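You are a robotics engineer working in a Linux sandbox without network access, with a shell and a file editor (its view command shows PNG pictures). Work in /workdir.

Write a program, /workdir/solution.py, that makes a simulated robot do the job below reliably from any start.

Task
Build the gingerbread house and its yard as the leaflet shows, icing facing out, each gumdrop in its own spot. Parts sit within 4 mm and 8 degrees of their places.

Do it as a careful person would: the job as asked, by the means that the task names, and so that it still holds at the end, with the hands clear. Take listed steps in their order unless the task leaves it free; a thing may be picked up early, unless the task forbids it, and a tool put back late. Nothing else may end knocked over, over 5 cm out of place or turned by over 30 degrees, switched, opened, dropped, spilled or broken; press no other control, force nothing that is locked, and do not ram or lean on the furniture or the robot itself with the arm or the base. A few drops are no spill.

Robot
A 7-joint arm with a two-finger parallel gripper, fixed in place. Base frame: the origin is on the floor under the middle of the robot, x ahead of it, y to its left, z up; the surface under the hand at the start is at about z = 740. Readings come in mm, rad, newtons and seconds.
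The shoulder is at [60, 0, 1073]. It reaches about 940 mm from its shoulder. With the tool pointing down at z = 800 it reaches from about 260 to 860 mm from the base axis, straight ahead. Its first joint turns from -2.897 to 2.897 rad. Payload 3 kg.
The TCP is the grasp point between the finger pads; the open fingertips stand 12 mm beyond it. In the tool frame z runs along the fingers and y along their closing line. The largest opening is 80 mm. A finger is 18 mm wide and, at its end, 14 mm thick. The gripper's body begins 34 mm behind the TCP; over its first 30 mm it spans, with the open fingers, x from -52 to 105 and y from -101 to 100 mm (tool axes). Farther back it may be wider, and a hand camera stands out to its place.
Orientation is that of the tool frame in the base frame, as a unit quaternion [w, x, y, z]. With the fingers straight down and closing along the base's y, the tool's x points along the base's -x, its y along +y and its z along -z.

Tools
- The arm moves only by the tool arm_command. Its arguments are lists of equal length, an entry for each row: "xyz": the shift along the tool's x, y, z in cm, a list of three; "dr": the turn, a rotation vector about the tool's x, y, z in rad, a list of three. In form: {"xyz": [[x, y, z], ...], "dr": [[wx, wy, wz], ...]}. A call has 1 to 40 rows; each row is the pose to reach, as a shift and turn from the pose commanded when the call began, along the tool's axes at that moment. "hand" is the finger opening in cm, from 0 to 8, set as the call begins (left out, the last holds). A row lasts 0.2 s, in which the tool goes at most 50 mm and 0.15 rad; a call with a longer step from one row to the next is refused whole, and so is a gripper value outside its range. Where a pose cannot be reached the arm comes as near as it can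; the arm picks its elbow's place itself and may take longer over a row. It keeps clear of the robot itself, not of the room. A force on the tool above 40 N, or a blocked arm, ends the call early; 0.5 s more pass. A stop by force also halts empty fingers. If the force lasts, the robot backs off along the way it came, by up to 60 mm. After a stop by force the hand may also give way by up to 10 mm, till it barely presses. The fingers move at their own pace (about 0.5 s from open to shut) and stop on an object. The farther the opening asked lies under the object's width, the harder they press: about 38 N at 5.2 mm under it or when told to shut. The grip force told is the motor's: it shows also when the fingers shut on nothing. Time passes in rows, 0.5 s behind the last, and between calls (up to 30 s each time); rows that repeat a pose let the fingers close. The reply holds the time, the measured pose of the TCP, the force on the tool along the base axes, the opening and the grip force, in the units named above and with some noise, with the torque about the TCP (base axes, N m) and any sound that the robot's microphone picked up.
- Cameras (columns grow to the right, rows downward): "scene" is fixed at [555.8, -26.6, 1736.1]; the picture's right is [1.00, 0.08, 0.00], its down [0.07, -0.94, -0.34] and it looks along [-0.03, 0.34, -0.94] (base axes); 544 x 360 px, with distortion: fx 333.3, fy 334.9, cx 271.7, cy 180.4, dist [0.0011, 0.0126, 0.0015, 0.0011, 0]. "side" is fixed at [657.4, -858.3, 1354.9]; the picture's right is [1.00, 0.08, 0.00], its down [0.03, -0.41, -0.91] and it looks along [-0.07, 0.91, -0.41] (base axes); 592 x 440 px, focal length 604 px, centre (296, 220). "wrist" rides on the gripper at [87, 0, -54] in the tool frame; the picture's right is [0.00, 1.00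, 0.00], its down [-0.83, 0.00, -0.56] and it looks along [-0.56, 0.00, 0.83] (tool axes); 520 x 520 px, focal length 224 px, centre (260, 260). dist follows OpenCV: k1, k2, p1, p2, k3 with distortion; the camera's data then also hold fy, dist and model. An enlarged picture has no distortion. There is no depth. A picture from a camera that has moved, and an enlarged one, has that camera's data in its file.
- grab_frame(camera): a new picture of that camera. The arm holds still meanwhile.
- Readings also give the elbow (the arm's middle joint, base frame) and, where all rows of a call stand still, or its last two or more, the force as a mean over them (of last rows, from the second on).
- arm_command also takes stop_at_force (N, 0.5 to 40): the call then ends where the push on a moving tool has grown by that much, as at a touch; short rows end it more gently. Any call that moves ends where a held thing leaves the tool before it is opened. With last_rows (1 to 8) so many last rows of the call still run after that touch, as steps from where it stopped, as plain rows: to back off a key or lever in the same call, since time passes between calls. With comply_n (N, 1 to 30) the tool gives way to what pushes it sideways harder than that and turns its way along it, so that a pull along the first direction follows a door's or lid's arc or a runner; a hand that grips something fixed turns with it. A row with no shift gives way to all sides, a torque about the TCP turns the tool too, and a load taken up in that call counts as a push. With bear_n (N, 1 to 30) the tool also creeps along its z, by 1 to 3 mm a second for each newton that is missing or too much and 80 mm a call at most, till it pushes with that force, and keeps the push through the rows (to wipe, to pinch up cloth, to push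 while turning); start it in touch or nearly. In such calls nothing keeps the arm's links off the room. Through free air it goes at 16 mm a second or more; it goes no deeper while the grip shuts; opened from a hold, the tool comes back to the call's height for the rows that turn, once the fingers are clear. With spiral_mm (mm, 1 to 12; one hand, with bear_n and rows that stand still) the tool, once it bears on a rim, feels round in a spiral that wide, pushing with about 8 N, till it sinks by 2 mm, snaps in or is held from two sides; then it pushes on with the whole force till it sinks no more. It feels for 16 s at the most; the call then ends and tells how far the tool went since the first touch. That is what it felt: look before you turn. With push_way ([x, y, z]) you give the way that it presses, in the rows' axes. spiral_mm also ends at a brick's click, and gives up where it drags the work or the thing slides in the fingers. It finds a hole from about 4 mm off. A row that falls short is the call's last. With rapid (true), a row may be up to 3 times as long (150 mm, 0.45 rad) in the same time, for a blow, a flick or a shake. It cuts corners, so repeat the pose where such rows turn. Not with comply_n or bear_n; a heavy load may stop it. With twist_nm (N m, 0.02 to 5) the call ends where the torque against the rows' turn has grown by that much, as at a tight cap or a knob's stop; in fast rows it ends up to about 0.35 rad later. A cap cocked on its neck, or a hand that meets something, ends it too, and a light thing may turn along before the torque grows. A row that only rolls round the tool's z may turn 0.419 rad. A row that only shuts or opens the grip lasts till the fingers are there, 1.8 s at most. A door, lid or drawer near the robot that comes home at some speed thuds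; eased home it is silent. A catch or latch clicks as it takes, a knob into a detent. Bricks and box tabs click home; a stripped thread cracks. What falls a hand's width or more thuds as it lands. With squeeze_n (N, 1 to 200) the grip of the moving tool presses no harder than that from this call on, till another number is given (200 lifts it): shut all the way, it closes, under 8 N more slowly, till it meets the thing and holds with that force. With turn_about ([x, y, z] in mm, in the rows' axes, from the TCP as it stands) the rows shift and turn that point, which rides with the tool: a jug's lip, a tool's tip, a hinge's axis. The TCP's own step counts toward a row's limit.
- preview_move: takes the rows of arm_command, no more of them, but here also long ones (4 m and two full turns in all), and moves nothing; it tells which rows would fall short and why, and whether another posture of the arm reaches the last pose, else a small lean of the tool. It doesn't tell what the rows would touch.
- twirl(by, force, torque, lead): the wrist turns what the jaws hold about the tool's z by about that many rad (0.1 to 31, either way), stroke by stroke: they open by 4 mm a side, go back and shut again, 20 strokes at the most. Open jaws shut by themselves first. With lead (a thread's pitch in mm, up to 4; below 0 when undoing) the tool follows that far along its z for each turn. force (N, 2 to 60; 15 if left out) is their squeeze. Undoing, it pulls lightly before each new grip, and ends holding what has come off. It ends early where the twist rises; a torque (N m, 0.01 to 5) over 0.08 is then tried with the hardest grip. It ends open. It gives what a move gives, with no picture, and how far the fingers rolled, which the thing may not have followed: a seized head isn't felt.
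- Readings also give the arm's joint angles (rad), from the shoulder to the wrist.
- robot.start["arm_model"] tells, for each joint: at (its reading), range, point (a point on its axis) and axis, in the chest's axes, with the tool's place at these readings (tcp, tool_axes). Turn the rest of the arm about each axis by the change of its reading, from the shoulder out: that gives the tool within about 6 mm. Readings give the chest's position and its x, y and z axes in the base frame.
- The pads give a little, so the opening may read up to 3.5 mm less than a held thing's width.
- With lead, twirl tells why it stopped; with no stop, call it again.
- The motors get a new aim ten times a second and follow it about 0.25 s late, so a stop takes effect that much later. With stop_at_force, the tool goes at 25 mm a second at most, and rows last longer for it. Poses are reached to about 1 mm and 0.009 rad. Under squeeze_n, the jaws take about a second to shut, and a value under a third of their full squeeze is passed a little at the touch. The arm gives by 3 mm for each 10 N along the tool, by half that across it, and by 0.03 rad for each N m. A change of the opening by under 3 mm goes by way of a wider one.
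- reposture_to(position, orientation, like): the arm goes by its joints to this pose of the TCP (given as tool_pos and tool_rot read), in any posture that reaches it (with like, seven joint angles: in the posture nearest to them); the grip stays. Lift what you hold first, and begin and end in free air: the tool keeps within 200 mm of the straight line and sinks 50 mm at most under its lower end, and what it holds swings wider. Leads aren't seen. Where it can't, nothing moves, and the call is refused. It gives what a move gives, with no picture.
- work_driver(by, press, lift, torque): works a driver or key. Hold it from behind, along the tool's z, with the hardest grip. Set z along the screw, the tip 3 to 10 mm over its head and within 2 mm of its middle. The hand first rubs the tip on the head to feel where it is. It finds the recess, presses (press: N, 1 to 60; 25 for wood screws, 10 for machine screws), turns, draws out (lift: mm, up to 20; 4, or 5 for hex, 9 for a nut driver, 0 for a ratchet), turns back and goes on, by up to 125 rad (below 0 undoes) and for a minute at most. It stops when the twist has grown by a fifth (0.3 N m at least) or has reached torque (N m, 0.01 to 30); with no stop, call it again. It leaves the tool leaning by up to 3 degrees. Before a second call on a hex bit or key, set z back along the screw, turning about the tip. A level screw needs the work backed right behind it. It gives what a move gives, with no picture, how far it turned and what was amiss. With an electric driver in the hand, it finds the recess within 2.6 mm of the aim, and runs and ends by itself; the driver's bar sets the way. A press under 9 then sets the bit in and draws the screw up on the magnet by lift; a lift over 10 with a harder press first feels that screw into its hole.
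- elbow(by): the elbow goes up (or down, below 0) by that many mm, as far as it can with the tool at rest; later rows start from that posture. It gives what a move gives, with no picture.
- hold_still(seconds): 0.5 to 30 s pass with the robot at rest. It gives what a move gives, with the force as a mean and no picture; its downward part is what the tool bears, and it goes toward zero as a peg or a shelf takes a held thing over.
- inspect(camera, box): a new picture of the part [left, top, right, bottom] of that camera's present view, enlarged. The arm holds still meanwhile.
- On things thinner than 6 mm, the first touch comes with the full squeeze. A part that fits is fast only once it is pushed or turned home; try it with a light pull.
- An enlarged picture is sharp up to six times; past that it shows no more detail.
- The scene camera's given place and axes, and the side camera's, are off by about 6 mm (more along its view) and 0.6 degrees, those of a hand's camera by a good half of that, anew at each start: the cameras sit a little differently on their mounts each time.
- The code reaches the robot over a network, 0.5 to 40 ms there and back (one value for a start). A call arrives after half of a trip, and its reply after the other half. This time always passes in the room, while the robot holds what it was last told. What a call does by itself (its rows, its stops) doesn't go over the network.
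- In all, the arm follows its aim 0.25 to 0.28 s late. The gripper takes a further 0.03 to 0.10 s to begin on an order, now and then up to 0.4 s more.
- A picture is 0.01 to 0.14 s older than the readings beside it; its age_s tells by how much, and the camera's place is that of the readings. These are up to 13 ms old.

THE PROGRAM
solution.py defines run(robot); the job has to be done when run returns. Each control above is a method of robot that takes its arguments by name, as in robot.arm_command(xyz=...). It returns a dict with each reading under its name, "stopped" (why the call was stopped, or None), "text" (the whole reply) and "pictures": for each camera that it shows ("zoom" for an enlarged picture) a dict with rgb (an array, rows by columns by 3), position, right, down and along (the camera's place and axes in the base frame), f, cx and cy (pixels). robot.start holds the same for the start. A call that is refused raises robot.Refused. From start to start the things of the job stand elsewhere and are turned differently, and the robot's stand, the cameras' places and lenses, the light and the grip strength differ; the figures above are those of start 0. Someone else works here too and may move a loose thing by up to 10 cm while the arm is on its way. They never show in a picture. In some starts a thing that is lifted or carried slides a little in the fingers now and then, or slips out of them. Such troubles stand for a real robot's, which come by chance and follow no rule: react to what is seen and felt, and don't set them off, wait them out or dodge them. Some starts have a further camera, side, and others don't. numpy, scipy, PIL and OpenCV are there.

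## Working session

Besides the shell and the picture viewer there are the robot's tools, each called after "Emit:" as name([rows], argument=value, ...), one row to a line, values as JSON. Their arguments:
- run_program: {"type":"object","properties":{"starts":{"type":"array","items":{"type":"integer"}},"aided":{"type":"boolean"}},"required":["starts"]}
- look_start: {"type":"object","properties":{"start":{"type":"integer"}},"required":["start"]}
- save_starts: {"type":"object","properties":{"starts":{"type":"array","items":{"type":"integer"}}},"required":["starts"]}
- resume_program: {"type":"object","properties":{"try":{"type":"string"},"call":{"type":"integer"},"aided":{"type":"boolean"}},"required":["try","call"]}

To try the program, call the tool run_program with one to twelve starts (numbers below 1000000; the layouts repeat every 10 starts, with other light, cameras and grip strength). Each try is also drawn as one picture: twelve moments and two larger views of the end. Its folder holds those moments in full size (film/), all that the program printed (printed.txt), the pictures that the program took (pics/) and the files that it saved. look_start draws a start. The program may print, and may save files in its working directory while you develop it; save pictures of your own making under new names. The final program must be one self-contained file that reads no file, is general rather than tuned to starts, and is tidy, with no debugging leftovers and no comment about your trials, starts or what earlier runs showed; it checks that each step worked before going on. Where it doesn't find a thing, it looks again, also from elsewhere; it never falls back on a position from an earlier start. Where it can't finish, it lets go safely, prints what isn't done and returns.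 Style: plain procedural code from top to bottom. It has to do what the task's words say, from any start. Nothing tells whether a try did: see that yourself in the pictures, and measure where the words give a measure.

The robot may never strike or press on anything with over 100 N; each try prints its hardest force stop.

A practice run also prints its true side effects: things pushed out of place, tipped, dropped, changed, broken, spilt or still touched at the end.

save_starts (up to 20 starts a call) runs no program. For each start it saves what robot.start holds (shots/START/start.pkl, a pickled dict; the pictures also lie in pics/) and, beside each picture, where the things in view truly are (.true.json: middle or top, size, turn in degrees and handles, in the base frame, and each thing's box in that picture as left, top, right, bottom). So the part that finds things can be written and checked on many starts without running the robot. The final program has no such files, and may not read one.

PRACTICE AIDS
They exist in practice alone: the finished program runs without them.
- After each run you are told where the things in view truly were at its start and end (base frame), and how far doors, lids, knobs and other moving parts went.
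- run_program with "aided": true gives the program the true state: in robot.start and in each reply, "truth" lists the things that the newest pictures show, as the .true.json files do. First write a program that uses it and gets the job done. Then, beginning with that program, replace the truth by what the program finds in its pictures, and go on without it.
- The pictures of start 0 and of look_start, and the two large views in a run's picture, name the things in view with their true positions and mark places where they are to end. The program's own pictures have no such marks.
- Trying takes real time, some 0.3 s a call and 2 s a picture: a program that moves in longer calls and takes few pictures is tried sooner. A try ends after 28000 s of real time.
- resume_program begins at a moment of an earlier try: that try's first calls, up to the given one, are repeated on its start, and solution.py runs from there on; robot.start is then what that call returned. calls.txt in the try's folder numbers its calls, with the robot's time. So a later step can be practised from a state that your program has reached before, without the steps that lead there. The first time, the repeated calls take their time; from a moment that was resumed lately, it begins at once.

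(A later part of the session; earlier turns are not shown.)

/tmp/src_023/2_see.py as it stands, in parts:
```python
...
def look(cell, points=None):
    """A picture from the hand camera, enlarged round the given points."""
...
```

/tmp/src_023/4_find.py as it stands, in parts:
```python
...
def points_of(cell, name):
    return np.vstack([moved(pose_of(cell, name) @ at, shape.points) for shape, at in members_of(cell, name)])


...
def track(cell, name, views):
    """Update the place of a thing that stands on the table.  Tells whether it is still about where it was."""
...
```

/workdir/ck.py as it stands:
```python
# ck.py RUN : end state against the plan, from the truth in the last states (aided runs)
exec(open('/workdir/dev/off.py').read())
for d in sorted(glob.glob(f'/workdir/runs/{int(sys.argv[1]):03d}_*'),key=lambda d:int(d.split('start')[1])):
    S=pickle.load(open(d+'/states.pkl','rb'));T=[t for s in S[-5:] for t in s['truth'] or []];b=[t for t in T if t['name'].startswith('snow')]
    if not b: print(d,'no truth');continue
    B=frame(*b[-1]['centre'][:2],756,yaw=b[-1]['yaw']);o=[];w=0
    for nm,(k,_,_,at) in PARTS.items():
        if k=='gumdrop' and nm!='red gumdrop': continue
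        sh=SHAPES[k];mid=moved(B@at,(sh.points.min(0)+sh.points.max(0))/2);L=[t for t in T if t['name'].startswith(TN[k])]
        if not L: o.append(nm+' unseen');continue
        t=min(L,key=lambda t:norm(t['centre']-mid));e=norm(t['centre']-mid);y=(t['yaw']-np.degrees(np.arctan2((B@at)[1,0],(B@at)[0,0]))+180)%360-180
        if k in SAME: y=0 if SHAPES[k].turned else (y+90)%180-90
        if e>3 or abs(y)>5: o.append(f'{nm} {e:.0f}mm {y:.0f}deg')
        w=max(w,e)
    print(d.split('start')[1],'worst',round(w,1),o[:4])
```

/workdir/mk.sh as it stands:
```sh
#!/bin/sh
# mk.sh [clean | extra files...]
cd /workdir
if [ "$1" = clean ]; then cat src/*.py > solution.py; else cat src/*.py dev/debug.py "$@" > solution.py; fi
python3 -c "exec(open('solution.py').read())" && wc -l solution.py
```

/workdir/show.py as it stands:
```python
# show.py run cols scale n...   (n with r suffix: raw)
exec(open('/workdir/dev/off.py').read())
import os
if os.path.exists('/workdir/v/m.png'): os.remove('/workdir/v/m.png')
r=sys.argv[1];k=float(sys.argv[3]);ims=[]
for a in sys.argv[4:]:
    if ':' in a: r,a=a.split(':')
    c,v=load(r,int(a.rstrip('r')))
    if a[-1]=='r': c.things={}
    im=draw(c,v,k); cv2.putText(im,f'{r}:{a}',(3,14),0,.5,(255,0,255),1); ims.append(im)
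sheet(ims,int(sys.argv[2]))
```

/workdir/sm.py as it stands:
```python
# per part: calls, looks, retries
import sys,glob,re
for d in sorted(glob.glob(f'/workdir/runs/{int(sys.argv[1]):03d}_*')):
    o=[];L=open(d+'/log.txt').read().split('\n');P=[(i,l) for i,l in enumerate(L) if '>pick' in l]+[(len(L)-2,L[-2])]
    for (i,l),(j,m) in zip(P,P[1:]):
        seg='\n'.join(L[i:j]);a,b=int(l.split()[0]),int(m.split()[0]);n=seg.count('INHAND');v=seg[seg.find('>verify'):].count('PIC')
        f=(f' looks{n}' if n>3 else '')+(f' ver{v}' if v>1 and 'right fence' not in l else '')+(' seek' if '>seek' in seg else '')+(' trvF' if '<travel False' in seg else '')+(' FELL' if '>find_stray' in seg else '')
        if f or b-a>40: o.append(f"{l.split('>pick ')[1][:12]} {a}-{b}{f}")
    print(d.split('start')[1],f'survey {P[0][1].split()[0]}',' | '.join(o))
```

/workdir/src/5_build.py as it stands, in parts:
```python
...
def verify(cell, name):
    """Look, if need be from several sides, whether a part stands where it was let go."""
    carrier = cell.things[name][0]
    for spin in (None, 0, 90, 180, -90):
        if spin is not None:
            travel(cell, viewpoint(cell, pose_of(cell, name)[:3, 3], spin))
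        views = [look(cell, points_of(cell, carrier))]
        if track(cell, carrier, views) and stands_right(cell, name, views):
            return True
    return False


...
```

```bash
cd /workdir && python3 - <<'E'
import glob,re,collections,numpy as np
A=collections.defaultdict(list)
for f in sorted(glob.glob('runs/02[23]_*/log.txt')):
    L=open(f).read().split('\n');on=None
    for l in L:
        if '>verify' in l: on=l.split('>verify')[1].strip();S=[]
        elif '<verify' in l:
            if len(S)>1: print(f[5:16],on,S)
            A[on].append(S[-1][1]);on=None
        elif on and ' fit ' in l and not re.search('fit (board|house|yard)',l): S.append((int(l.split()[0]),float(re.search(r'share (\S+)',l)[1])))
for k,v in A.items(): print(k,sorted(v))
B=collections.defaultdict(list)
for f in sorted(glob.glob('runs/02[23]_*/log.txt')):
    L=open(f).read().split('>look_over')
    if len(L)>1:
        for l in L[1].split('>find_stray')[0].split('\n'):
            m=re.search(r'fit (\D+) \d+ .*share (\S+)',l)
            if m: B[m[1]].append(float(m[2]))
for k,v in B.items(): print(k,sorted(v)[:12])
E
```

```text
022_start30 door [(174, 0.0), (178, 0.8)]
022_start31 door [(172, 0.0), (174, 0.0), (176, 0.72)]
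022_start32 door [(172, 0.0), (174, 0.67)]
022_start36 door [(186, 0.0), (188, 0.9)]
022_start37 door [(176, 0.0), (178, 0.77)]
022_start37 right fence [(510, 0.36), (512, 0.37), (514, 0.51)]
022_start43 door [(245, 0.0), (247, 0.75)]
022_start48 door [(175, 0.0), (177, 0.0), (179, 0.63)]
023_start33 door [(169, 0.0), (171, 0.8)]
023_start33 right fence [(497, 0.44), (499, 0.8)]
023_start34 door [(298, 0.0), (302, 0.0), (304, 0.78)]
023_start35 door [(174, 0.0), (178, 0.72)]
023_start35 left fence [(472, 0.35), (476, 0.32), (478, 0.6)]
023_start38 door [(163, 0.0), (165, 0.0), (167, 0.79)]
023_start39 door [(169, 0.0), (171, 0.0), (173, 0.0), (175, 0.69)]
023_start43 door [(173, 0.0), (175, 0.76)]
back gable [0.78, 0.83, 0.83, 0.84, 0.87, 0.88, 0.88, 0.9, 0.9, 0.9, 0.9, 0.91, 0.92, 0.93, 0.94, 0.94, 0.95]
front gable [0.82, 0.83, 0.84, 0.84, 0.85, 0.86, 0.86, 0.88, 0.88, 0.89, 0.91, 0.92, 0.92, 0.94, 0.97]
left wall [0.73, 0.74, 0.75, 0.75, 0.76, 0.77, 0.77, 0.77, 0.78, 0.8, 0.81, 0.82, 0.84, 0.86, 0.86]
right wall [0.74, 0.79, 0.79, 0.8, 0.83, 0.85, 0.86, 0.86, 0.87, 0.89, 0.89, 0.9, 0.9, 0.95]
door [0.63, 0.67, 0.69, 0.72, 0.72, 0.75, 0.76, 0.77, 0.78, 0.79, 0.8, 0.8, 0.9]
purple gumdrop [0.87, 0.88, 0.89, 0.89, 0.94, 0.96, 0.98, 0.98, 0.98, 0.99, 0.99, 0.99, 0.99]
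green gumdrop [0.9, 0.91, 0.92, 0.93, 0.96, 0.97, 0.97, 0.98, 0.98, 0.98, 0.98, 0.99, 0.99]
yellow gumdrop [0.9, 0.94, 0.94, 0.95, 0.96, 0.96, 0.96, 0.96, 0.97, 0.97, 0.98, 0.98, 0.99]
red gumdrop [0.91, 0.95, 0.95, 0.96, 0.97, 0.97, 0.97, 0.98, 0.99, 0.99, 0.99, 0.99, 0.99, 1.0]
left roof [0.67, 0.68, 0.73, 0.75, 0.75, 0.76, 0.76, 0.79, 0.79, 0.8, 0.8, 0.81, 0.88]
right roof [0.77, 0.77, 0.78, 0.79, 0.81, 0.81, 0.81, 0.82, 0.82, 0.84, 0.86, 0.88, 0.89]
chimney [0.76, 0.8, 0.8, 0.83, 0.85, 0.85, 0.86, 0.88, 0.88, 0.89, 0.89, 0.92, 0.92]
forked tree [0.74, 0.77, 0.79, 0.79, 0.82, 0.82, 0.83, 0.83, 0.84, 0.84, 0.84, 0.84, 0.85]
pointed tree [0.76, 0.77, 0.78, 0.79, 0.81, 0.81, 0.81, 0.82, 0.83, 0.84, 0.84, 0.89]
left stick [0.6, 0.63, 0.63, 0.68, 0.71, 0.73, 0.73, 0.76, 0.78, 0.79, 0.8, 0.84]
right stick [0.52, 0.56, 0.59, 0.65, 0.7, 0.72, 0.73, 0.76, 0.82, 0.82, 0.85, 0.9]
left fence [0.53, 0.57, 0.6, 0.63, 0.64, 0.66, 0.68, 0.68, 0.69, 0.72, 0.73, 0.73, 0.79]
right fence [0.51, 0.55, 0.57, 0.57, 0.59, 0.63, 0.65, 0.69, 0.7, 0.72, 0.79, 0.8, 0.83]
board [0.63, 0.65, 0.65, 0.66, 0.66, 0.67, 0.67, 0.69, 0.7, 0.71, 0.71, 0.71]
gable [0.63, 0.63, 0.63, 0.65, 0.67, 0.67, 0.67, 0.69, 0.69, 0.69, 0.69, 0.7]
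door [0.63, 0.64, 0.66, 0.68, 0.73, 0.75, 0.75, 0.75, 0.77, 0.78, 0.8, 0.83]
gumdrop [0.74, 0.77, 0.78, 0.8, 0.81, 0.81, 0.81, 0.82, 0.82, 0.83, 0.83, 0.83]
roof [0.7, 0.7, 0.72, 0.72, 0.72, 0.73, 0.74, 0.74, 0.74, 0.75, 0.76, 0.76]
chimney [0.65, 0.66, 0.66, 0.71, 0.72, 0.72, 0.73, 0.73, 0.76, 0.77, 0.79, 0.83]
forked tree [0.66, 0.69, 0.71, 0.72, 0.72, 0.75, 0.76, 0.76, 0.77, 0.77, 0.79, 0.79]
pointed tree [0.69, 0.72, 0.72, 0.72, 0.72, 0.73, 0.73, 0.74, 0.77, 0.79, 0.79, 0.79]
stick [0.63, 0.66, 0.67, 0.67, 0.68, 0.69, 0.7, 0.7, 0.71, 0.71, 0.72, 0.72]
fence [0.31, 0.45, 0.67, 0.67, 0.68, 0.7, 0.72, 0.72, 0.72, 0.74, 0.74, 0.74]
```

```bash
cd /workdir && python3 lg.py 22.37 494 512 all | cut -c1-150; grep -n " 46[789] \| 47[01] " runs/023_start35/log.txt | cut -c1-330; python3 show.py 23.35 2 1.2 472r 478
```

```text
494 . 3 [587.1 511.5 772.6] F [0.6 -0.8 0.2] w 59.4 {h0.0} 
495 . 10 [587.9 510.4 832.4] F [0.3 -0.3 -0.1] w 59.4 T[0. -0.6 0.3] 0
495 >place right fence 
496 fit fence 1 [-0.2 -0.23 -0.43 0.05 -0.05 0.04] share 0.62 -> [588.1 510.6 832.8 -82.7 0.4 -179.8]
496 INHAND [0.11 -0.2 -0.56 -0.14 -2.21 0.22] best share 0.82 fits 56
497 . 23 [270.8 479.5 817.7] F [0.4 0.3 0.7] w 59.4 T[0. -0.6 -0.5] 2
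497 <travel True [0.7 0.433 0.428 2.276 -0.379 0.527 -0.182] [-1.46 -0.11 -0.51 -0.34 -0.28 0.08]
498 fit fence 1 [0.09 0.09 -0.15 -0.05 -0.03 0.09] share 0.76 -> [270.7 479.4 817.9 -87.9 -1.6 179.8]
498 INHAND [0.09 0.09 -0.15 -0.05 -0.03 0.09] best share 0.77 fits 48
499 fit board 18 [0.33 -0.3 -0.07] share 0.65 -> [243.2 562.9 755.9 2. 0. 0. ]
500 . 8 [271.2 477.7 794.6] F [0.4 -0.5 -0.3] w 59.4 {s5} T[-0.3 -0.7 -0.6] 2
501 fit fence 1 [0.21 0. -0.09 0.09 0.02 -0.12] share 0.79 -> [271.2 477.5 794.7 -87.7 -2.1 -179.8]
501 INHAND [0.21 0. -0.09 0.09 0.02 -0.12] best share 0.79 fits 29
502 fit board 18 [-0.38 0.02 0.02] share 0.71 -> [242.8 562.9 755.9 2. 0. 0. ]
503 . 4 [269.7 477.5 786.1] F [0.1 -0.4 -0.2] w 59.4 {s5} T[0.2 -0.3 -0.2] 2
504 . 2 [271.1 477.8 784.1] F [-0.2 0.4 0.4] w 59.4 {s5} T[-0.2 0.4 -0.2] 2
505 . 2 [271.0 477.8 783.0] F [0.2 -0.4 -0.6] w 59.4 {s5} T[-0.1 -0.6 -0.1] 2
505 <settle True [0.2 -0.27 0.6 0.02 0.21 0.01] n=0
506 . 4 [271.0 478.3 777.2] F [-0.5 1.5 -0.1] w 59.4 {s5} T[-0.1 -0.1 -0.3] 2
507 . 7 [270.9 478.9 772.8] F [-0.4 -1.0 0.5] w 59.4 {s7} STOP 6 T[-0. 0.3 -0.9] 2 
508 . 3 [270.5 478.7 772.7] F [0.1 -0.8 0.2] w 68.2 {h6.8} T[1.4 -0.6 5.2] 12 
509 . 6 [270.3 477.8 822.7] F [0.9 -0.2 1.2] w 68.2
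510 fit board 19 [0.4 -0.46 0.01] share 0.62 -> [243.3 562.4 755.9 2. 0. 0. ]
510 fit fence 1 [0.34 2.04 -0.23 -0.5 -1.07 0.94] share 0.36 -> [271.5 479.4 755.6 3. -1.1 -0.5]
511 . 11 [242.4 412.7 1030.0] F [-0.5 -0.3 -0.3] w 68.2 
511 <travel True [0.565 -0.284 0.572 2.447 0.194 0.941 -0.154] [0.83 0.24 -0.12 -0.23 -0.28 -0.19]
512 fit board 19 [-0.97 0.58 -0.02] share 0.72 -> [242.3 563. 755.9 2. 0. 0. ]
512 fit fence 1 [0.64 0.2 0.14 -5.27 -1.67 0.81] share 0.37 -> [270.9 478.1 756. 2.9 -1.6 -5.3]
1108: 467     . 5 [385.9, 260.5, 780.1] F [0.7, 0.2, -1.0] w 59.6 {'stop_at_force': 5} STOP stopped in row 5: the force on the tool changed by as much as was asked; the commanded pose now lies on the ro T[-0.3  0.3 -0.8] 3 [stopped in row 5: the force on the tool changed by as much as was asked; the commanded pose now lies on th
1109: 468     . 5 [386.1, 260.9, 774.9] F [0.2, -0.2, -0.3] w 59.6 {'stop_at_force': 9}  T[-0.1 -0.1 -0.6] 3
1110: 469     . 6 [386.3, 260.6, 772.5] F [0.5, -0.6, 0.9] w 59.6 {'stop_at_force': 7} STOP stopped in row 4: the force on the tool changed by as much as was asked; the commanded pose now lies on the ro T[-0.5 -0.1 -0.2] 3 [stopped in row 4: the force on the tool changed by as much as was asked; the commanded pose now lies on th
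1111: 469   <seat True
1112: 470   . 3 [386.3, 260.6, 772.5] F [0.1, 0.1, 0.9] w 67.5 {'hand': 6.8}  T[ 0.3 -0.7  4.8] 11 [mean force: [-0.01, 0.14, -0.07]]
1113: 471   . 6 [386.9, 261.2, 823.8] F [-0.5, -0.5, 0.0] w 67.5   
1114: 471 <place left fence cost 3.6 grip [  0.   0.  17. -90.   0. 180.] board 0.0 True
1115: 471 >verify left fence
```

View /workdir/v/m.png

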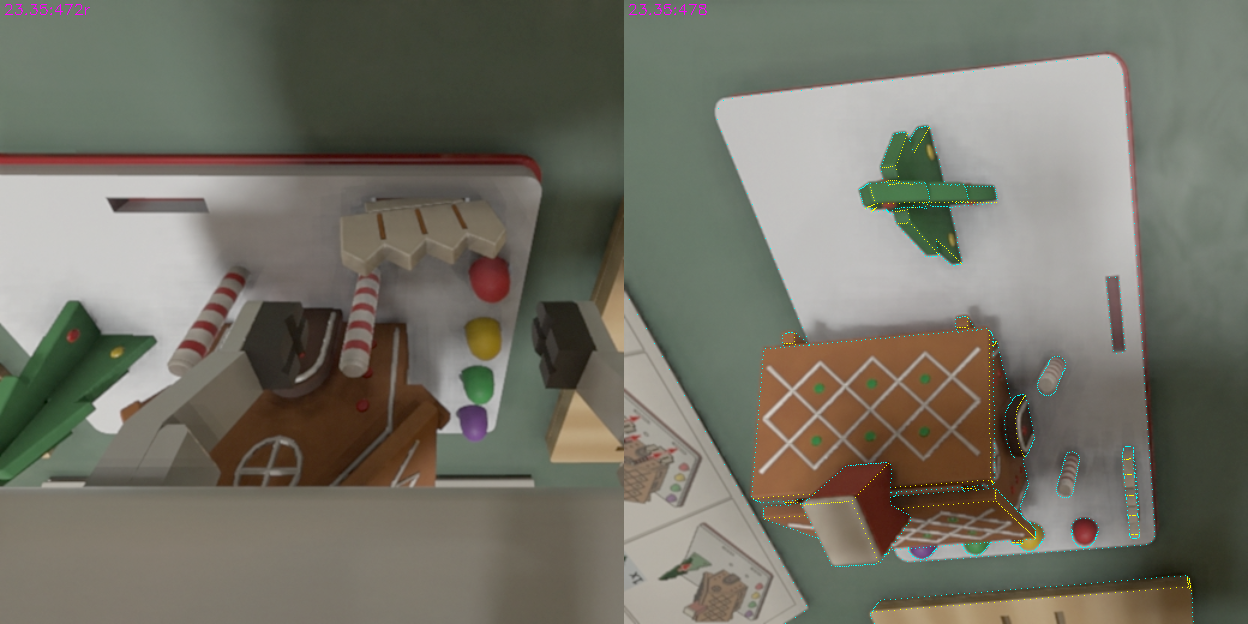

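```bash
cd /workdir && python3 - <<'E'
p='src/5_build.py';s=open(p).read()
s=s.replace('''    carrier = cell.things[name][0]
    for spin in (None, 0, 90, 180, -90):''','''    carrier, views = cell.things[name][0], []
    for spin in (None, 0, 90, 180, -90):''')
s=s.replace('''        views = [look(cell, points_of(cell, carrier))]
        if track(cell, carrier, views) and stands_right''','''        views.append(look(cell, points_of(cell, carrier)))
        if track(cell, carrier, views) and stands_right''')
open(p,'w').write(s)
E
./mk.sh; cat dev/x5.py
```

```text
1643 solution.py

_pick0, _install0, _dropped = pick, install, set()
def pick(cell, name):
    plan = _pick0(cell, name)
    if not hasattr(cell, "rng"): cell.rng = np.random.default_rng(int(cell.table * 1e4))
    if name not in _dropped and cell.rng.random() < {"gumdrop": .3, "fence": .5, "stick": .5}.get(kind_of(name), .7):
        k = 20 if PARTS[name][1] is None else 3
        go(cell, raised(cell.tool, cell.rng.uniform(-25, 0)) @ frame(y=cell.rng.normal() * 2, roll=cell.rng.normal() * 2, pitch=cell.rng.normal() * k))
        set_fingers(cell, plan.width + 10); go(cell, raised(cell.tool, 30)); set_fingers(cell, 0); _p("DROP", name)
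    _dropped.add(name)
    return plan
def install(cell, name):
    try: _install0(cell, name)
    except RuntimeError as e:
        print("FAIL", _C["n"], e); _p("FAIL", e); let_go(cell)
        if kind_of(name) in ("gable",): raise
        if cell.things.get(name, [0])[0] == "hand": del cell.things[name]
```

Emit:
run_program(starts=[50,51,52,53,54,55,56,57,58,59,64,65], aided=true)

```text
start 50: the program ran to its end; ended at 24 s after 20 calls; force stops 0; side effects: none; picture: runs/024_start50/film.png
truly, at the start (base frame, mm): snow board middle [526.0, 258.0, 748.0], turned -45.0 degrees; side wall cookie middle [306.0, 403.0, 778.0], turned -42.0 degrees; gable cookie middle [429.0, 540.0, 803.0], turned -42.0 degrees; roof cookie middle [367.0, 471.0, 786.0], turned -42.0 degrees; fence cookie middle [731.0, 181.0, 766.0], turned -50.0 degrees; peppermint stick middle [809.0, 181.0, 776.0], turned -50.0 degrees; side wall cookie middle [337.0, 437.0, 778.0], turned -42.0 degrees; gable cookie middle [460.0, 574.0, 803.0], turned -42.0 degrees; roof cookie middle [398.0, 506.0, 786.0], turned -42.0 degrees; fence cookie middle [788.0, 112.0, 766.0], turned -50.0 degrees; peppermint stick middle [841.0, 143.0, 776.0], turned -50.0 degrees; door cookie middle [774.0, 224.0, 773.0], turned -50.0 degrees; forked tree cookie middle [823.0, 258.0, 783.0], turned -50.0 degrees; pointed tree cookie middle [881.0, 189.0, 790.0], turned -50.0 degrees; candy chimney middle [651.0, -42.0, 760.0], turned 79.0 degrees; red gumdrop middle [550.0, 46.0, 751.0], turned 13.0 degrees
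truly, at the end (base frame, mm): snow board middle [526.0, 258.0, 748.0], turned -45.0 degrees; side wall cookie middle [306.0, 403.0, 778.0], turned -42.0 degrees; gable cookie middle [429.0, 540.0, 803.0], turned -42.0 degrees; roof cookie middle [367.0, 471.0, 786.0], turned -42.0 degrees; fence cookie middle [731.0, 181.0, 766.0], turned -50.0 degrees; peppermint stick middle [809.0, 181.0, 776.0], turned -50.0 degrees; side wall cookie middle [337.0, 437.0, 778.0], turned -42.0 degrees; gable cookie middle [460.0, 574.0, 803.0], turned -42.0 degrees; roof cookie middle [398.0, 506.0, 786.0], turned -42.0 degrees; fence cookie middle [788.0, 112.0, 766.0], turned -50.0 degrees; peppermint stick middle [841.0, 143.0, 776.0], turned -50.0 degrees; door cookie middle [774.0, 224.0, 773.0], turned -50.0 degrees; forked tree cookie middle [823.0, 258.0, 783.0], turned -50.0 degrees; pointed tree cookie middle [881.0, 189.0, 790.0], turned -50.0 degrees; candy chimney middle [651.0, -42.0, 760.0], turned 79.0 degrees; red gumdrop middle [550.0, 46.0, 751.0], turned 13.0 degrees
            ~~~~~~~^^^^^^^^^^^^
  File "solution.py", line 295, in pose_of
    return pose if carrier is None else pose_of(cell, carrier) @ pose
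                                        ~~~~~~~^^^^^^^^^^^^^^^
  File "solution.py", line 294, in pose_of
    carrier, pose = cell.things[name]
                    ~~~~~~~~~~~^^^^^^
KeyError: 'house rack'

real 18 cpu 2

start 51: the program ran to its end; ended at 25 s after 20 calls; force stops 0; side effects: none; picture: runs/024_start51/film.png
truly, at the start (base frame, mm): snow board middle [258.0, 452.0, 748.0], turned 101.0 degrees; side wall cookie middle [-13.0, 429.0, 778.0], turned -11.0 degrees; gable cookie middle [23.0, 609.0, 803.0], turned -11.0 degrees; roof cookie middle [5.0, 519.0, 786.0], turned -11.0 degrees; fence cookie middle [459.0, 470.0, 766.0], turned 3.0 degrees; peppermint stick middle [506.0, 532.0, 776.0], turned 3.0 degrees; side wall cookie middle [-4.0, 474.0, 778.0], turned -11.0 degrees; gable cookie middle [32.0, 654.0, 803.0], turned -11.0 degrees; roof cookie middle [14.0, 564.0, 786.0], turned -11.0 degrees; fence cookie middle [549.0, 475.0, 766.0], turned 3.0 degrees; peppermint stick middle [556.0, 535.0, 776.0], turned 3.0 degrees; door cookie middle [451.0, 529.0, 773.0], turned 3.0 degrees; forked tree cookie middle [453.0, 589.0, 783.0], turned 3.0 degrees; pointed tree cookie middle [543.0, 594.0, 790.0], turned 3.0 degrees; candy chimney middle [457.0, 658.0, 760.0], turned -47.0 degrees; red gumdrop middle [679.0, 479.0, 751.0], turned -51.0 degrees
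truly, at the end (base frame, mm): snow board middle [258.0, 452.0, 748.0], turned 101.0 degrees; side wall cookie middle [-13.0, 429.0, 778.0], turned -11.0 degrees; gable cookie middle [23.0, 609.0, 803.0], turned -11.0 degrees; roof cookie middle [5.0, 519.0, 786.0], turned -11.0 degrees; fence cookie middle [459.0, 470.0, 766.0], turned 3.0 degrees; peppermint stick middle [506.0, 532.0, 776.0], turned 3.0 degrees; side wall cookie middle [-4.0, 474.0, 778.0], turned -11.0 degrees; gable cookie middle [32.0, 654.0, 803.0], turned -11.0 degrees; roof cookie middle [14.0, 564.0, 786.0], turned -11.0 degrees; fence cookie middle [549.0, 475.0, 766.0], turned 3.0 degrees; peppermint stick middle [556.0, 535.0, 776.0], turned 3.0 degrees; door cookie middle [451.0, 529.0, 773.0], turned 3.0 degrees; forked tree cookie middle [453.0, 589.0, 783.0], turned 3.0 degrees; pointed tree cookie middle [543.0, 594.0, 790.0], turned 3.0 degrees; candy chimney middle [457.0, 658.0, 760.0], turned -47.0 degrees; red gumdrop middle [679.0, 479.0, 751.0], turned -51.0 degrees
            ~~~~~~~^^^^^^^^^^^^
  File "solution.py", line 295, in pose_of
    return pose if carrier is None else pose_of(cell, carrier) @ pose
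                                        ~~~~~~~^^^^^^^^^^^^^^^
  File "solution.py", line 294, in pose_of
    carrier, pose = cell.things[name]
                    ~~~~~~~~~~~^^^^^^
KeyError: 'house rack'

real 17 cpu 2

start 52: the program ran to its end; ended at 751 s after 505 calls; force stops 0; side effects: none; picture: runs/024_start52/film.png
truly, at the start (base frame, mm): snow board middle [589.0, 262.0, 748.0], turned -115.0 degrees; side wall cookie middle [375.0, 403.0, 778.0], turned -43.0 degrees; gable cookie middle [502.0, 537.0, 803.0], turned -43.0 degrees; roof cookie middle [438.0, 470.0, 786.0], turned -43.0 degrees; fence cookie middle [765.0, 100.0, 766.0], turned -34.0 degrees; peppermint stick middle [840.0, 122.0, 776.0], turned -34.0 degrees; side wall cookie middle [407.0, 437.0, 778.0], turned -43.0 degrees; gable cookie middle [533.0, 570.0, 803.0], turned -43.0 degrees; roof cookie middle [470.0, 503.0, 786.0], turned -43.0 degrees; fence cookie middle [840.0, 50.0, 766.0], turned -34.0 degrees; peppermint stick middle [881.0, 94.0, 776.0], turned -34.0 degrees; door cookie middle [794.0, 153.0, 773.0], turned -34.0 degrees; forked tree cookie middle [831.0, 200.0, 783.0], turned -34.0 degrees; pointed tree cookie middle [906.0, 150.0, 790.0], turned -34.0 degrees; candy chimney middle [657.0, -55.0, 760.0], turned 157.0 degrees; red gumdrop middle [647.0, 28.0, 751.0], turned 79.0 degrees
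truly, at the end (base frame, mm): snow board middle [589.0, 262.0, 748.0], turned -115.0 degrees; side wall cookie middle [653.0, 314.0, 778.0], turned 155.0 degrees; gable cookie middle [592.0, 294.0, 803.0], turned -115.0 degrees; roof cookie middle [620.0, 245.0, 833.0], turned -25.0 degrees; fence cookie middle [547.0, 375.0, 766.0], turned -115.0 degrees; peppermint stick middle [572.0, 337.0, 776.0], turned -25.0 degrees; side wall cookie middle [614.0, 234.0, 778.0], turned -25.0 degrees; gable cookie middle [674.0, 255.0, 803.0], turned 65.0 degrees; roof cookie middle [647.0, 303.0, 833.0], turned 155.0 degrees; fence cookie middle [500.0, 276.0, 766.0], turned -115.0 degrees; peppermint stick middle [546.0, 281.0, 776.0], turned -55.0 degrees; door cookie middle [584.0, 298.0, 773.0], turned -115.0 degrees; forked tree cookie middle [552.0, 183.0, 783.0], turned -115.0 degrees; pointed tree cookie middle [552.0, 182.0, 800.0], turned -25.0 degrees; candy chimney middle [634.0, 274.0, 877.0], turned -115.0 degrees; red gumdrop middle [595.0, 389.0, 761.0], turned 114.0 degrees
The house and its yard are built.
real 588 cpu 57

start 53: the program ran to its end; ended at 23 s after 20 calls; force stops 0; side effects: none; picture: runs/024_start53/film.png
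truly, at the start (base frame, mm): snow board middle [535.0, 148.0, 748.0], turned -42.0 degrees; side wall cookie middle [274.0, 279.0, 778.0], turned -38.0 degrees; gable cookie middle [387.0, 424.0, 803.0], turned -38.0 degrees; roof cookie middle [330.0, 351.0, 786.0], turned -38.0 degrees; fence cookie middle [668.0, -9.0, 766.0], turned -44.0 degrees; peppermint stick middle [746.0, -2.0, 776.0], turned -44.0 degrees; side wall cookie middle [302.0, 315.0, 778.0], turned -38.0 degrees; gable cookie middle [415.0, 460.0, 803.0], turned -38.0 degrees; roof cookie middle [359.0, 388.0, 786.0], turned -38.0 degrees; fence cookie middle [732.0, -72.0, 766.0], turned -44.0 degrees; peppermint stick middle [781.0, -37.0, 776.0], turned -44.0 degrees; door cookie middle [707.0, 37.0, 773.0], turned -44.0 degrees; forked tree cookie middle [752.0, 76.0, 783.0], turned -44.0 degrees; pointed tree cookie middle [816.0, 13.0, 790.0], turned -44.0 degrees; candy chimney middle [865.0, -129.0, 760.0], turned -169.0 degrees; red gumdrop middle [522.0, -42.0, 751.0], turned -143.0 degrees
truly, at the end (base frame, mm): snow board middle [535.0, 148.0, 748.0], turned -42.0 degrees; side wall cookie middle [274.0, 279.0, 778.0], turned -38.0 degrees; gable cookie middle [387.0, 424.0, 803.0], turned -38.0 degrees; roof cookie middle [330.0, 351.0, 786.0], turned -38.0 degrees; fence cookie middle [668.0, -9.0, 766.0], turned -44.0 degrees; peppermint stick middle [746.0, -2.0, 776.0], turned -44.0 degrees; side wall cookie middle [302.0, 315.0, 778.0], turned -38.0 degrees; gable cookie middle [415.0, 460.0, 803.0], turned -38.0 degrees; roof cookie middle [359.0, 388.0, 786.0], turned -38.0 degrees; fence cookie middle [732.0, -72.0, 766.0], turned -44.0 degrees; peppermint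 stick middle [781.0, -37.0, 776.0], turned -44.0 degrees; door cookie middle [707.0, 37.0, 773.0], turned -44.0 degrees; forked tree cookie middle [752.0, 76.0, 783.0], turned -44.0 degrees; pointed tree cookie middle [816.0, 13.0, 790.0], turned -44.0 degrees; candy chimney middle [865.0, -129.0, 760.0], turned -169.0 degrees; red gumdrop middle [522.0, -42.0, 751.0], turned -143.0 degrees
            ~~~~~~~^^^^^^^^^^^^
  File "solution.py", line 295, in pose_of
    return pose if carrier is None else pose_of(cell, carrier) @ pose
                                        ~~~~~~~^^^^^^^^^^^^^^^
  File "solution.py", line 294, in pose_of
    carrier, pose = cell.things[name]
                    ~~~~~~~~~~~^^^^^^
KeyError: 'house rack'

real 16 cpu 2

start 54: the program ran to its end; ended at 787 s after 515 calls; force stops 0; side effects: none; picture: runs/024_start54/film.png
truly, at the start (base frame, mm): snow board middle [503.0, 248.0, 748.0], turned 61.0 degrees; side wall cookie middle [182.0, 315.0, 778.0], turned -47.0 degrees; gable cookie middle [317.0, 441.0, 803.0], turned -47.0 degrees; roof cookie middle [249.0, 378.0, 786.0], turned -47.0 degrees; fence cookie middle [549.0, -1.0, 766.0], turned -54.0 degrees; peppermint stick middle [627.0, -5.0, 776.0], turned -54.0 degrees; side wall cookie middle [216.0, 346.0, 778.0], turned -47.0 degrees; gable cookie middle [350.0, 472.0, 803.0], turned -47.0 degrees; roof cookie middle [283.0, 409.0, 786.0], turned -47.0 degrees; fence cookie middle [602.0, -73.0, 766.0], turned -54.0 degrees; peppermint stick middle [656.0, -46.0, 776.0], turned -54.0 degrees; door cookie middle [594.0, 39.0, 773.0], turned -54.0 degrees; forked tree cookie middle [645.0, 70.0, 783.0], turned -54.0 degrees; pointed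 tree cookie middle [699.0, -2.0, 790.0], turned -54.0 degrees; candy chimney middle [515.0, -103.0, 760.0], turned 130.0 degrees; red gumdrop middle [796.0, -215.0, 751.0], turned 31.0 degrees
truly, at the end (base frame, mm): snow board middle [503.0, 248.0, 748.0], turned 61.0 degrees; side wall cookie middle [437.0, 199.0, 778.0], turned -29.0 degrees; gable cookie middle [498.0, 217.0, 803.0], turned 61.0 degrees; roof cookie middle [473.0, 267.0, 833.0], turned 151.0 degrees; fence cookie middle [539.0, 133.0, 766.0], turned 61.0 degrees; peppermint stick middle [516.0, 172.0, 776.0], turned -29.0 degrees; side wall cookie middle [480.0, 278.0, 778.0], turned 151.0 degrees; gable cookie middle [419.0, 260.0, 803.0], turned -119.0 degrees; roof cookie middle [443.0, 211.0, 833.0], turned -29.0 degrees; fence cookie middle [591.0, 229.0, 766.0], turned 62.0 degrees; peppermint stick middle [545.0, 227.0, 776.0], turned -29.0 degrees; door cookie middle [507.0, 212.0, 773.0], turned 62.0 degrees; forked tree cookie middle [545.0, 326.0, 783.0], turned 61.0 degrees; pointed tree cookie middle [545.0, 326.0, 800.0], turned -28.0 degrees; candy chimney middle [458.0, 239.0, 877.0], turned -119.0 degrees; red gumdrop middle [490.0, 121.0, 761.0], turned 153.0 degrees
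The house and its yard are built.
real 621 cpu 71

start 55: the program ran to its end; ended at 813 s after 516 calls; force stops 0; side effects: none; picture: runs/024_start55/film.png
truly, at the start (base frame, mm): snow board middle [506.0, 257.0, 748.0], turned -46.0 degrees; side wall cookie middle [254.0, 366.0, 778.0], turned -46.0 degrees; gable cookie middle [385.0, 495.0, 803.0], turned -46.0 degrees; roof cookie middle [319.0, 431.0, 786.0], turned -46.0 degrees; fence cookie middle [654.0, 86.0, 766.0], turned -48.0 degrees; peppermint stick middle [732.0, 89.0, 776.0], turned -48.0 degrees; side wall cookie middle [286.0, 399.0, 778.0], turned -46.0 degrees; gable cookie middle [418.0, 527.0, 803.0], turned -46.0 degrees; roof cookie middle [352.0, 463.0, 786.0], turned -46.0 degrees; fence cookie middle [714.0, 19.0, 766.0], turned -48.0 degrees; peppermint stick middle [766.0, 52.0, 776.0], turned -48.0 degrees; door cookie middle [695.0, 130.0, 773.0], turned -48.0 degrees; forked tree cookie middle [743.0, 166.0, 783.0], turned -48.0 degrees; pointed tree cookie middle [804.0, 99.0, 790.0], turned -48.0 degrees; candy chimney middle [601.0, -118.0, 760.0], turned -150.0 degrees; red gumdrop middle [300.0, 207.0, 751.0], turned 5.0 degrees
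truly, at the end (base frame, mm): snow board middle [506.0, 257.0, 748.0], turned -46.0 degrees; side wall cookie middle [480.0, 334.0, 778.0], turned -136.0 degrees; gable cookie middle [478.0, 271.0, 803.0], turned -46.0 degrees; roof cookie middle [533.0, 280.0, 833.0], turned 43.0 degrees; fence cookie middle [385.0, 259.0, 766.0], turned -47.0 degrees; peppermint stick middle [430.0, 269.0, 776.0], turned 14.0 degrees; side wall cookie middle [541.0, 271.0, 778.0], turned 44.0 degrees; gable cookie middle [544.0, 334.0, 803.0], turned 134.0 degrees; roof cookie middle [490.0, 326.0, 833.0], turned -137.0 degrees; fence cookie middle [461.0, 179.0, 766.0], turned -46.0 degrees; peppermint stick middle [473.0, 224.0, 776.0], turned 13.0 degrees; door cookie middle [471.0, 265.0, 773.0], turned -47.0 degrees; forked tree cookie middle [567.0, 193.0, 783.0], turned -46.0 degrees; pointed tree cookie middle [567.0, 192.0, 800.0], turned 44.0 degrees; candy chimney middle [511.0, 302.0, 877.0], turned -47.0 degrees; red gumdrop middle [390.0, 309.0, 761.0], turned 109.0 degrees
The house and its yard are built.
real 640 cpu 69

start 56: the program ran to its end; ended at 754 s after 495 calls; force stops 0; side effects: none; picture: runs/024_start56/film.png
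truly, at the start (base frame, mm): snow board middle [487.0, 212.0, 748.0], turned -136.0 degrees; side wall cookie middle [295.0, 354.0, 778.0], turned -52.0 degrees; gable cookie middle [440.0, 468.0, 803.0], turned -52.0 degrees; roof cookie middle [367.0, 411.0, 786.0], turned -52.0 degrees; fence cookie middle [620.0, 22.0, 766.0], turned -75.0 degrees; peppermint stick middle [691.0, -11.0, 776.0], turned -75.0 degrees; side wall cookie middle [331.0, 383.0, 778.0], turned -52.0 degrees; gable cookie middle [476.0, 496.0, 803.0], turned -52.0 degrees; roof cookie middle [404.0, 440.0, 786.0], turned -52.0 degrees; fence cookie middle [643.0, -65.0, 766.0], turned -75.0 degrees; peppermint stick middle [704.0, -59.0, 776.0], turned -75.0 degrees; door cookie middle [677.0, 42.0, 773.0], turned -75.0 degrees; forked tree cookie middle [736.0, 53.0, 783.0], turned -75.0 degrees; pointed tree cookie middle [759.0, -34.0, 790.0], turned -75.0 degrees; candy chimney middle [481.0, 15.0, 760.0], turned -149.0 degrees; red gumdrop middle [888.0, 5.0, 751.0], turned 40.0 degrees
truly, at the end (base frame, mm): snow board middle [487.0, 212.0, 748.0], turned -136.0 degrees; side wall cookie middle [565.0, 238.0, 778.0], turned 134.0 degrees; gable cookie middle [501.0, 240.0, 803.0], turned -136.0 degrees; roof cookie middle [509.0, 186.0, 833.0], turned -46.0 degrees; fence cookie middle [488.0, 333.0, 766.0], turned -136.0 degrees; peppermint stick middle [498.0, 288.0, 776.0], turned -46.0 degrees; side wall cookie middle [501.0, 176.0, 778.0], turned -46.0 degrees; gable cookie middle [563.0, 175.0, 803.0], turned 44.0 degrees; roof cookie middle [555.0, 230.0, 833.0], turned 134.0 degrees; fence cookie middle [409.0, 256.0, 766.0], turned -136.0 degrees; peppermint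 stick middle [453.0, 245.0, 776.0], turned -45.0 degrees; door cookie middle [494.0, 248.0, 773.0], turned -136.0 degrees; forked tree cookie middle [423.0, 150.0, 783.0], turned -136.0 degrees; pointed tree cookie middle [423.0, 150.0, 800.0], turned -46.0 degrees; candy chimney middle [533.0, 207.0, 877.0], turned -136.0 degrees; red gumdrop middle [539.0, 329.0, 761.0], turned -7.0 degrees
The house and its yard are built.
real 580 cpu 64

start 57: the program ran to its end; ended at 749 s after 485 calls; force stops 0; side effects: none; picture: runs/024_start57/film.png
truly, at the start (base frame, mm): snow board middle [243.0, 562.0, 748.0], turned 2.0 degrees; side wall cookie middle [-24.0, 403.0, 778.0], turned -5.0 degrees; gable cookie middle [-8.0, 587.0, 803.0], turned -5.0 degrees; roof cookie middle [-16.0, 495.0, 786.0], turned -5.0 degrees; fence cookie middle [499.0, 501.0, 766.0], turned 7.0 degrees; peppermint stick middle [541.0, 567.0, 776.0], turned 7.0 degrees; side wall cookie middle [-20.0, 449.0, 778.0], turned -5.0 degrees; gable cookie middle [-4.0, 633.0, 803.0], turned -5.0 degrees; roof cookie middle [-12.0, 541.0, 786.0], turned -5.0 degrees; fence cookie middle [588.0, 512.0, 766.0], turned 7.0 degrees; peppermint stick middle [590.0, 573.0, 776.0], turned 7.0 degrees; door cookie middle [486.0, 560.0, 773.0], turned 7.0 degrees; forked tree cookie middle [484.0, 620.0, 783.0], turned 7.0 degrees; pointed tree cookie middle [573.0, 631.0, 790.0], turned 7.0 degrees; candy chimney middle [323.0, 394.0, 760.0], turned 89.0 degrees; red gumdrop middle [568.0, 431.0, 751.0], turned -87.0 degrees
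truly, at the end (base frame, mm): snow board middle [243.0, 562.0, 748.0], turned 2.0 degrees; side wall cookie middle [168.0, 594.0, 778.0], turned -88.0 degrees; gable cookie middle [214.0, 550.0, 803.0], turned 2.0 degrees; roof cookie middle [244.0, 598.0, 833.0], turned 92.0 degrees; fence cookie middle [162.0, 473.0, 766.0], turned 2.0 degrees; peppermint stick middle [184.0, 513.0, 776.0], turned 62.0 degrees; side wall cookie middle [257.0, 598.0, 778.0], turned 92.0 degrees; gable cookie middle [210.0, 641.0, 803.0], turned -178.0 degrees; roof cookie middle [180.0, 595.0, 833.0], turned -88.0 degrees; fence cookie middle [272.0, 477.0, 766.0], turned 2.0 degrees; peppermint stick middle [246.0, 515.0, 776.0], turned 62.0 degrees; door cookie middle [215.0, 541.0, 773.0], turned 2.0 degrees; forked tree cookie middle [331.0, 565.0, 783.0], turned 2.0 degrees; pointed tree cookie middle [331.0, 566.0, 800.0], turned 92.0 degrees; candy chimney middle [212.0, 596.0, 877.0], turned -178.0 degrees; red gumdrop middle [128.0, 509.0, 761.0], turned -116.0 degrees
The house and its yard are built.
real 577 cpu 60

start 58: the program ran to its end; ended at 783 s after 498 calls; force stops 0; side effects: none; picture: runs/024_start58/film.png
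truly, at the start (base frame, mm): snow board middle [357.0, 573.0, 748.0], turned 93.0 degrees; side wall cookie middle [134.0, 334.0, 778.0], turned 3.0 degrees; gable cookie middle [125.0, 518.0, 803.0], turned 3.0 degrees; roof cookie middle [130.0, 426.0, 786.0], turned 3.0 degrees; fence cookie middle [544.0, 375.0, 766.0], turned -2.0 degrees; peppermint stick middle [596.0, 433.0, 776.0], turned -2.0 degrees; side wall cookie middle [132.0, 380.0, 778.0], turned 3.0 degrees; gable cookie middle [123.0, 564.0, 803.0], turned 3.0 degrees; roof cookie middle [127.0, 472.0, 786.0], turned 3.0 degrees; fence cookie middle [634.0, 371.0, 766.0], turned -2.0 degrees; peppermint stick middle [646.0, 431.0, 776.0], turned -2.0 degrees; door cookie middle [541.0, 435.0, 773.0], turned -2.0 degrees; forked tree cookie middle [549.0, 495.0, 783.0], turned -2.0 degrees; pointed tree cookie middle [639.0, 491.0, 790.0], turned -2.0 degrees; candy chimney middle [727.0, 392.0, 760.0], turned 27.0 degrees; red gumdrop middle [559.0, 577.0, 751.0], turned -12.0 degrees
truly, at the end (base frame, mm): snow board middle [357.0, 573.0, 748.0], turned 93.0 degrees; side wall cookie middle [326.0, 497.0, 778.0], turned 3.0 degrees; gable cookie middle [369.0, 543.0, 803.0], turned 93.0 degrees; roof cookie middle [322.0, 572.0, 833.0], turned -177.0 degrees; fence cookie middle [448.0, 491.0, 766.0], turned 93.0 degrees; peppermint stick middle [407.0, 514.0, 776.0], turned 33.0 degrees; side wall cookie middle [322.0, 586.0, 778.0], turned -177.0 degrees; gable cookie middle [279.0, 539.0, 803.0], turned -87.0 degrees; roof cookie middle [326.0, 509.0, 833.0], turned 3.0 degrees; fence cookie middle [442.0, 602.0, 766.0], turned 92.0 degrees; peppermint stick middle [405.0, 576.0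, 776.0], turned 63.0 degrees; door cookie middle [379.0, 544.0, 773.0], turned 92.0 degrees; forked tree cookie middle [354.0, 660.0, 783.0], turned 93.0 degrees; pointed tree cookie middle [354.0, 660.0, 800.0], turned -177.0 degrees; candy chimney middle [325.0, 541.0, 877.0], turned 93.0 degrees; red gumdrop middle [410.0, 457.0, 761.0], turned -159.0 degrees
The house and its yard are built.
real 630 cpu 87

start 59: the program ran to its end; ended at 755 s after 484 calls; force stops 0; side effects: none; picture: runs/024_start59/film.png
truly, at the start (base frame, mm): snow board middle [528.0, 238.0, 748.0], turned 146.0 degrees; side wall cookie middle [301.0, 389.0, 778.0], turned -45.0 degrees; gable cookie middle [432.0, 518.0, 803.0], turned -45.0 degrees; roof cookie middle [367.0, 454.0, 786.0], turned -45.0 degrees; fence cookie middle [764.0, 62.0, 766.0], turned -21.0 degrees; peppermint stick middle [833.0, 100.0, 776.0], turned -21.0 degrees; side wall cookie middle [334.0, 421.0, 778.0], turned -45.0 degrees; gable cookie middle [465.0, 551.0, 803.0], turned -45.0 degrees; roof cookie middle [399.0, 486.0, 786.0], turned -45.0 degrees; fence cookie middle [848.0, 30.0, 766.0], turned -21.0 degrees; peppermint stick middle [879.0, 82.0, 776.0], turned -21.0 degrees; door cookie middle [781.0, 120.0, 773.0], turned -21.0 degrees; forked tree cookie middle [808.0, 174.0, 783.0], turned -21.0 degrees; pointed tree cookie middle [892.0, 142.0, 790.0], turned -21.0 degrees; candy chimney middle [647.0, -58.0, 760.0], turned 39.0 degrees; red gumdrop middle [610.0, 13.0, 751.0], turned 51.0 degrees
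truly, at the end (base frame, mm): snow board middle [528.0, 238.0, 748.0], turned 146.0 degrees; side wall cookie middle [570.0, 168.0, 778.0], turned 56.0 degrees; gable cookie middle [558.0, 230.0, 803.0], turned 146.0 degrees; roof cookie middle [507.0, 210.0, 833.0], turned -124.0 degrees; fence cookie middle [646.0, 263.0, 766.0], turned -34.0 degrees; peppermint stick middle [605.0, 243.0, 776.0], turned -94.0 degrees; side wall cookie middle [496.0, 217.0, 778.0], turned -124.0 degrees; gable cookie middle [508.0, 155.0, 803.0], turned -34.0 degrees; roof cookie middle [560.0, 175.0, 833.0], turned 56.0 degrees; fence cookie middle [554.0, 324.0, 766.0], turned 147.0 degrees; peppermint stick middle [553.0, 278.0, 776.0], turned -123.0 degrees; door cookie middle [564.0, 238.0, 773.0], turned 146.0 degrees; forked tree cookie middle [455.0, 287.0, 783.0], turned -34.0 degrees; pointed tree cookie middle [455.0, 287.0, 800.0], turned -124.0 degrees; candy chimney middle [533.0, 192.0, 877.0], turned 146.0 degrees; red gumdrop middle [652.0, 212.0, 761.0], turned 77.0 degrees
The house and its yard are built.
real 563 cpu 53

start 64: the program ran to its end; ended at 768 s after 487 calls; force stops 0; side effects: none; picture: runs/024_start64/film.png
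truly, at the start (base frame, mm): snow board middle [503.0, 248.0, 748.0], turned 61.0 degrees; side wall cookie middle [182.0, 315.0, 778.0], turned -47.0 degrees; gable cookie middle [317.0, 441.0, 803.0], turned -47.0 degrees; roof cookie middle [249.0, 378.0, 786.0], turned -47.0 degrees; fence cookie middle [549.0, -1.0, 766.0], turned -54.0 degrees; peppermint stick middle [627.0, -5.0, 776.0], turned -54.0 degrees; side wall cookie middle [216.0, 346.0, 778.0], turned -47.0 degrees; gable cookie middle [350.0, 472.0, 803.0], turned -47.0 degrees; roof cookie middle [283.0, 409.0, 786.0], turned -47.0 degrees; fence cookie middle [602.0, -73.0, 766.0], turned -54.0 degrees; peppermint stick middle [656.0, -46.0, 776.0], turned -54.0 degrees; door cookie middle [594.0, 39.0, 773.0], turned -54.0 degrees; forked tree cookie middle [645.0, 70.0, 783.0], turned -54.0 degrees; pointed tree cookie middle [699.0, -2.0, 790.0], turned -54.0 degrees; candy chimney middle [515.0, -103.0, 760.0], turned 130.0 degrees; red gumdrop middle [796.0, -215.0, 751.0], turned 31.0 degrees
truly, at the end (base frame, mm): snow board middle [503.0, 248.0, 748.0], turned 61.0 degrees; side wall cookie middle [437.0, 200.0, 778.0], turned -29.0 degrees; gable cookie middle [498.0, 217.0, 803.0], turned 61.0 degrees; roof cookie middle [473.0, 267.0, 833.0], turned 151.0 degrees; fence cookie middle [538.0, 133.0, 766.0], turned 62.0 degrees; peppermint stick middle [515.0, 172.0, 776.0], turned -28.0 degrees; side wall cookie middle [479.0, 278.0, 778.0], turned 151.0 degrees; gable cookie middle [419.0, 261.0, 803.0], turned -119.0 degrees; roof cookie middle [443.0, 211.0, 833.0], turned -29.0 degrees; fence cookie middle [591.0, 228.0, 766.0], turned 61.0 degrees; peppermint stick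 middle [545.0, 227.0, 776.0], turned -29.0 degrees; door cookie middle [507.0, 212.0, 773.0], turned 61.0 degrees; forked tree cookie middle [546.0, 326.0, 783.0], turned 61.0 degrees; pointed tree cookie middle [546.0, 326.0, 800.0], turned -29.0 degrees; candy chimney middle [458.0, 239.0, 877.0], turned -119.0 degrees; red gumdrop middle [488.0, 122.0, 761.0], turned 153.0 degrees
The house and its yard are built.
real 588 cpu 68

start 65: the program ran to its end; ended at 787 s after 516 calls; force stops 0; side effects: none; picture: runs/024_start65/film.png
truly, at the start (base frame, mm): snow board middle [506.0, 257.0, 748.0], turned -46.0 degrees; side wall cookie middle [254.0, 366.0, 778.0], turned -46.0 degrees; gable cookie middle [385.0, 495.0, 803.0], turned -46.0 degrees; roof cookie middle [319.0, 431.0, 786.0], turned -46.0 degrees; fence cookie middle [654.0, 86.0, 766.0], turned -48.0 degrees; peppermint stick middle [732.0, 89.0, 776.0], turned -48.0 degrees; side wall cookie middle [286.0, 399.0, 778.0], turned -46.0 degrees; gable cookie middle [418.0, 527.0, 803.0], turned -46.0 degrees; roof cookie middle [352.0, 463.0, 786.0], turned -46.0 degrees; fence cookie middle [714.0, 19.0, 766.0], turned -48.0 degrees; peppermint stick middle [766.0, 52.0, 776.0], turned -48.0 degrees; door cookie middle [695.0, 130.0, 773.0], turned -48.0 degrees; forked tree cookie middle [743.0, 166.0, 783.0], turned -48.0 degrees; pointed tree cookie middle [804.0, 99.0, 790.0], turned -48.0 degrees; candy chimney middle [601.0, -118.0, 760.0], turned -150.0 degrees; red gumdrop middle [300.0, 207.0, 751.0], turned 5.0 degrees
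truly, at the end (base frame, mm): snow board middle [507.0, 257.0, 748.0], turned -47.0 degrees; side wall cookie middle [481.0, 336.0, 778.0], turned -137.0 degrees; gable cookie middle [479.0, 272.0, 803.0], turned -47.0 degrees; roof cookie middle [533.0, 279.0, 833.0], turned 43.0 degrees; fence cookie middle [386.0, 260.0, 766.0], turned -47.0 degrees; peppermint stick middle [431.0, 269.0, 776.0], turned 14.0 degrees; side wall cookie middle [543.0, 271.0, 778.0], turned 43.0 degrees; gable cookie middle [545.0, 334.0, 803.0], turned 133.0 degrees; roof cookie middle [490.0, 326.0, 833.0], turned -137.0 degrees; fence cookie middle [462.0, 180.0, 766.0], turned -47.0 degrees; peppermint stick middle [473.0, 225.0, 776.0], turned 13.0 degrees; door cookie middle [471.0, 265.0, 773.0], turned -47.0 degrees; forked tree cookie middle [567.0, 193.0, 783.0], turned -47.0 degrees; pointed tree cookie middle [567.0, 192.0, 800.0], turned 43.0 degrees; candy chimney middle [511.0, 302.0, 877.0], turned -47.0 degrees; red gumdrop middle [391.0, 310.0, 761.0], turned 108.0 degrees
The house and its yard are built.
real 614 cpu 70
```

```bash
cd /workdir && python3 sm.py 24; python3 ck.py 24 2>&1 | tail -12; python3 lg.py 24.50 0 30 all | cut -c1-140 | tail -8; python3 show.py 24.50 3 1 1r 19r 20r 24.51:1r 19r 20r 24.53:1r 19r 20r
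```

```text
50 survey 20 
51 survey 20 
52 survey 36 door 143-179 ver2 | chimney 319-347 seek
53 survey 20 
54 survey 42 door 151-188 ver3 | right fence 477-515 looks4
55 survey 38 door 145-184 ver2 | left stick 400-424 ver2 | right stick 424-461 ver2
56 survey 34 door 140-170 ver2
57 survey 37 door 136-167 ver2
58 survey 34 door 136-166 ver3 | purple gumdr 166-203 seek
59 survey 36 door 143-175 ver4
64 survey 36 door 139-176 ver3
65 survey 36 door 137-172 ver2
50 worst 385.0 ['back gable 243mm -177deg', 'front gable 277mm 3deg', 'left wall 190mm 93deg', 'right wall 278mm -87deg']
51 worst 376.1 ['back gable 259mm 68deg', 'front gable 311mm -112deg', 'left wall 257mm -22deg', 'right wall 225mm 158deg']
52 worst 1.2 []
53 worst 475.7 ['back gable 266mm -176deg', 'front gable 289mm 4deg', 'left wall 221mm 94deg', 'right wall 307mm -86deg']
54 worst 2.3 []
55 worst 1.7 []
56 worst 1.3 []
57 worst 1.6 []
58 worst 1.9 []
59 worst 1.6 []
64 worst 1.5 []
65 worst 1.4 []
18 fit board 1 [5.57 0.82 -0.28 -0.29 -0.34 0. ] share 0.91 -> [528.3 256.3 758.6 -45.3 -0.2 -0.2]
18 fit board 1 [-0.16 -0.08 0.09 -0.11 0.02 -0.07] share 0.91 -> [525.7 258.1 755.8 -45.3 0. -0.1]
18 fit board 1 [0.02 0.07 -0.03 -0.07 0. -0.04] share 0.99 -> [526. 258.1 755.7 -45.3 0. -0.1]
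18 fit board 1 [-0.17 0.19 -0.33 0.1 -0.01 0.06] share 0.89 -> [525.9 258.3 755.4 -45.2 -0. 0.1]
18 fit board 1 [0.03 0.09 0.09 -0.02 -0.04 0. ] share 0.99 -> [526. 258.1 755.8 -45.2 -0. -0. ]
18 fit board 1 [0.16 -0.1 -0.02 -0.16 -0. 0.04] share 0.91 -> [526. 257.8 755.7 -45.2 -0. -0.2]
18 <calibrate None [86.2 -2.1 -50.1 89.9 -0.3 -34.3] 739.6846535436903
18 >seek house rack _
```

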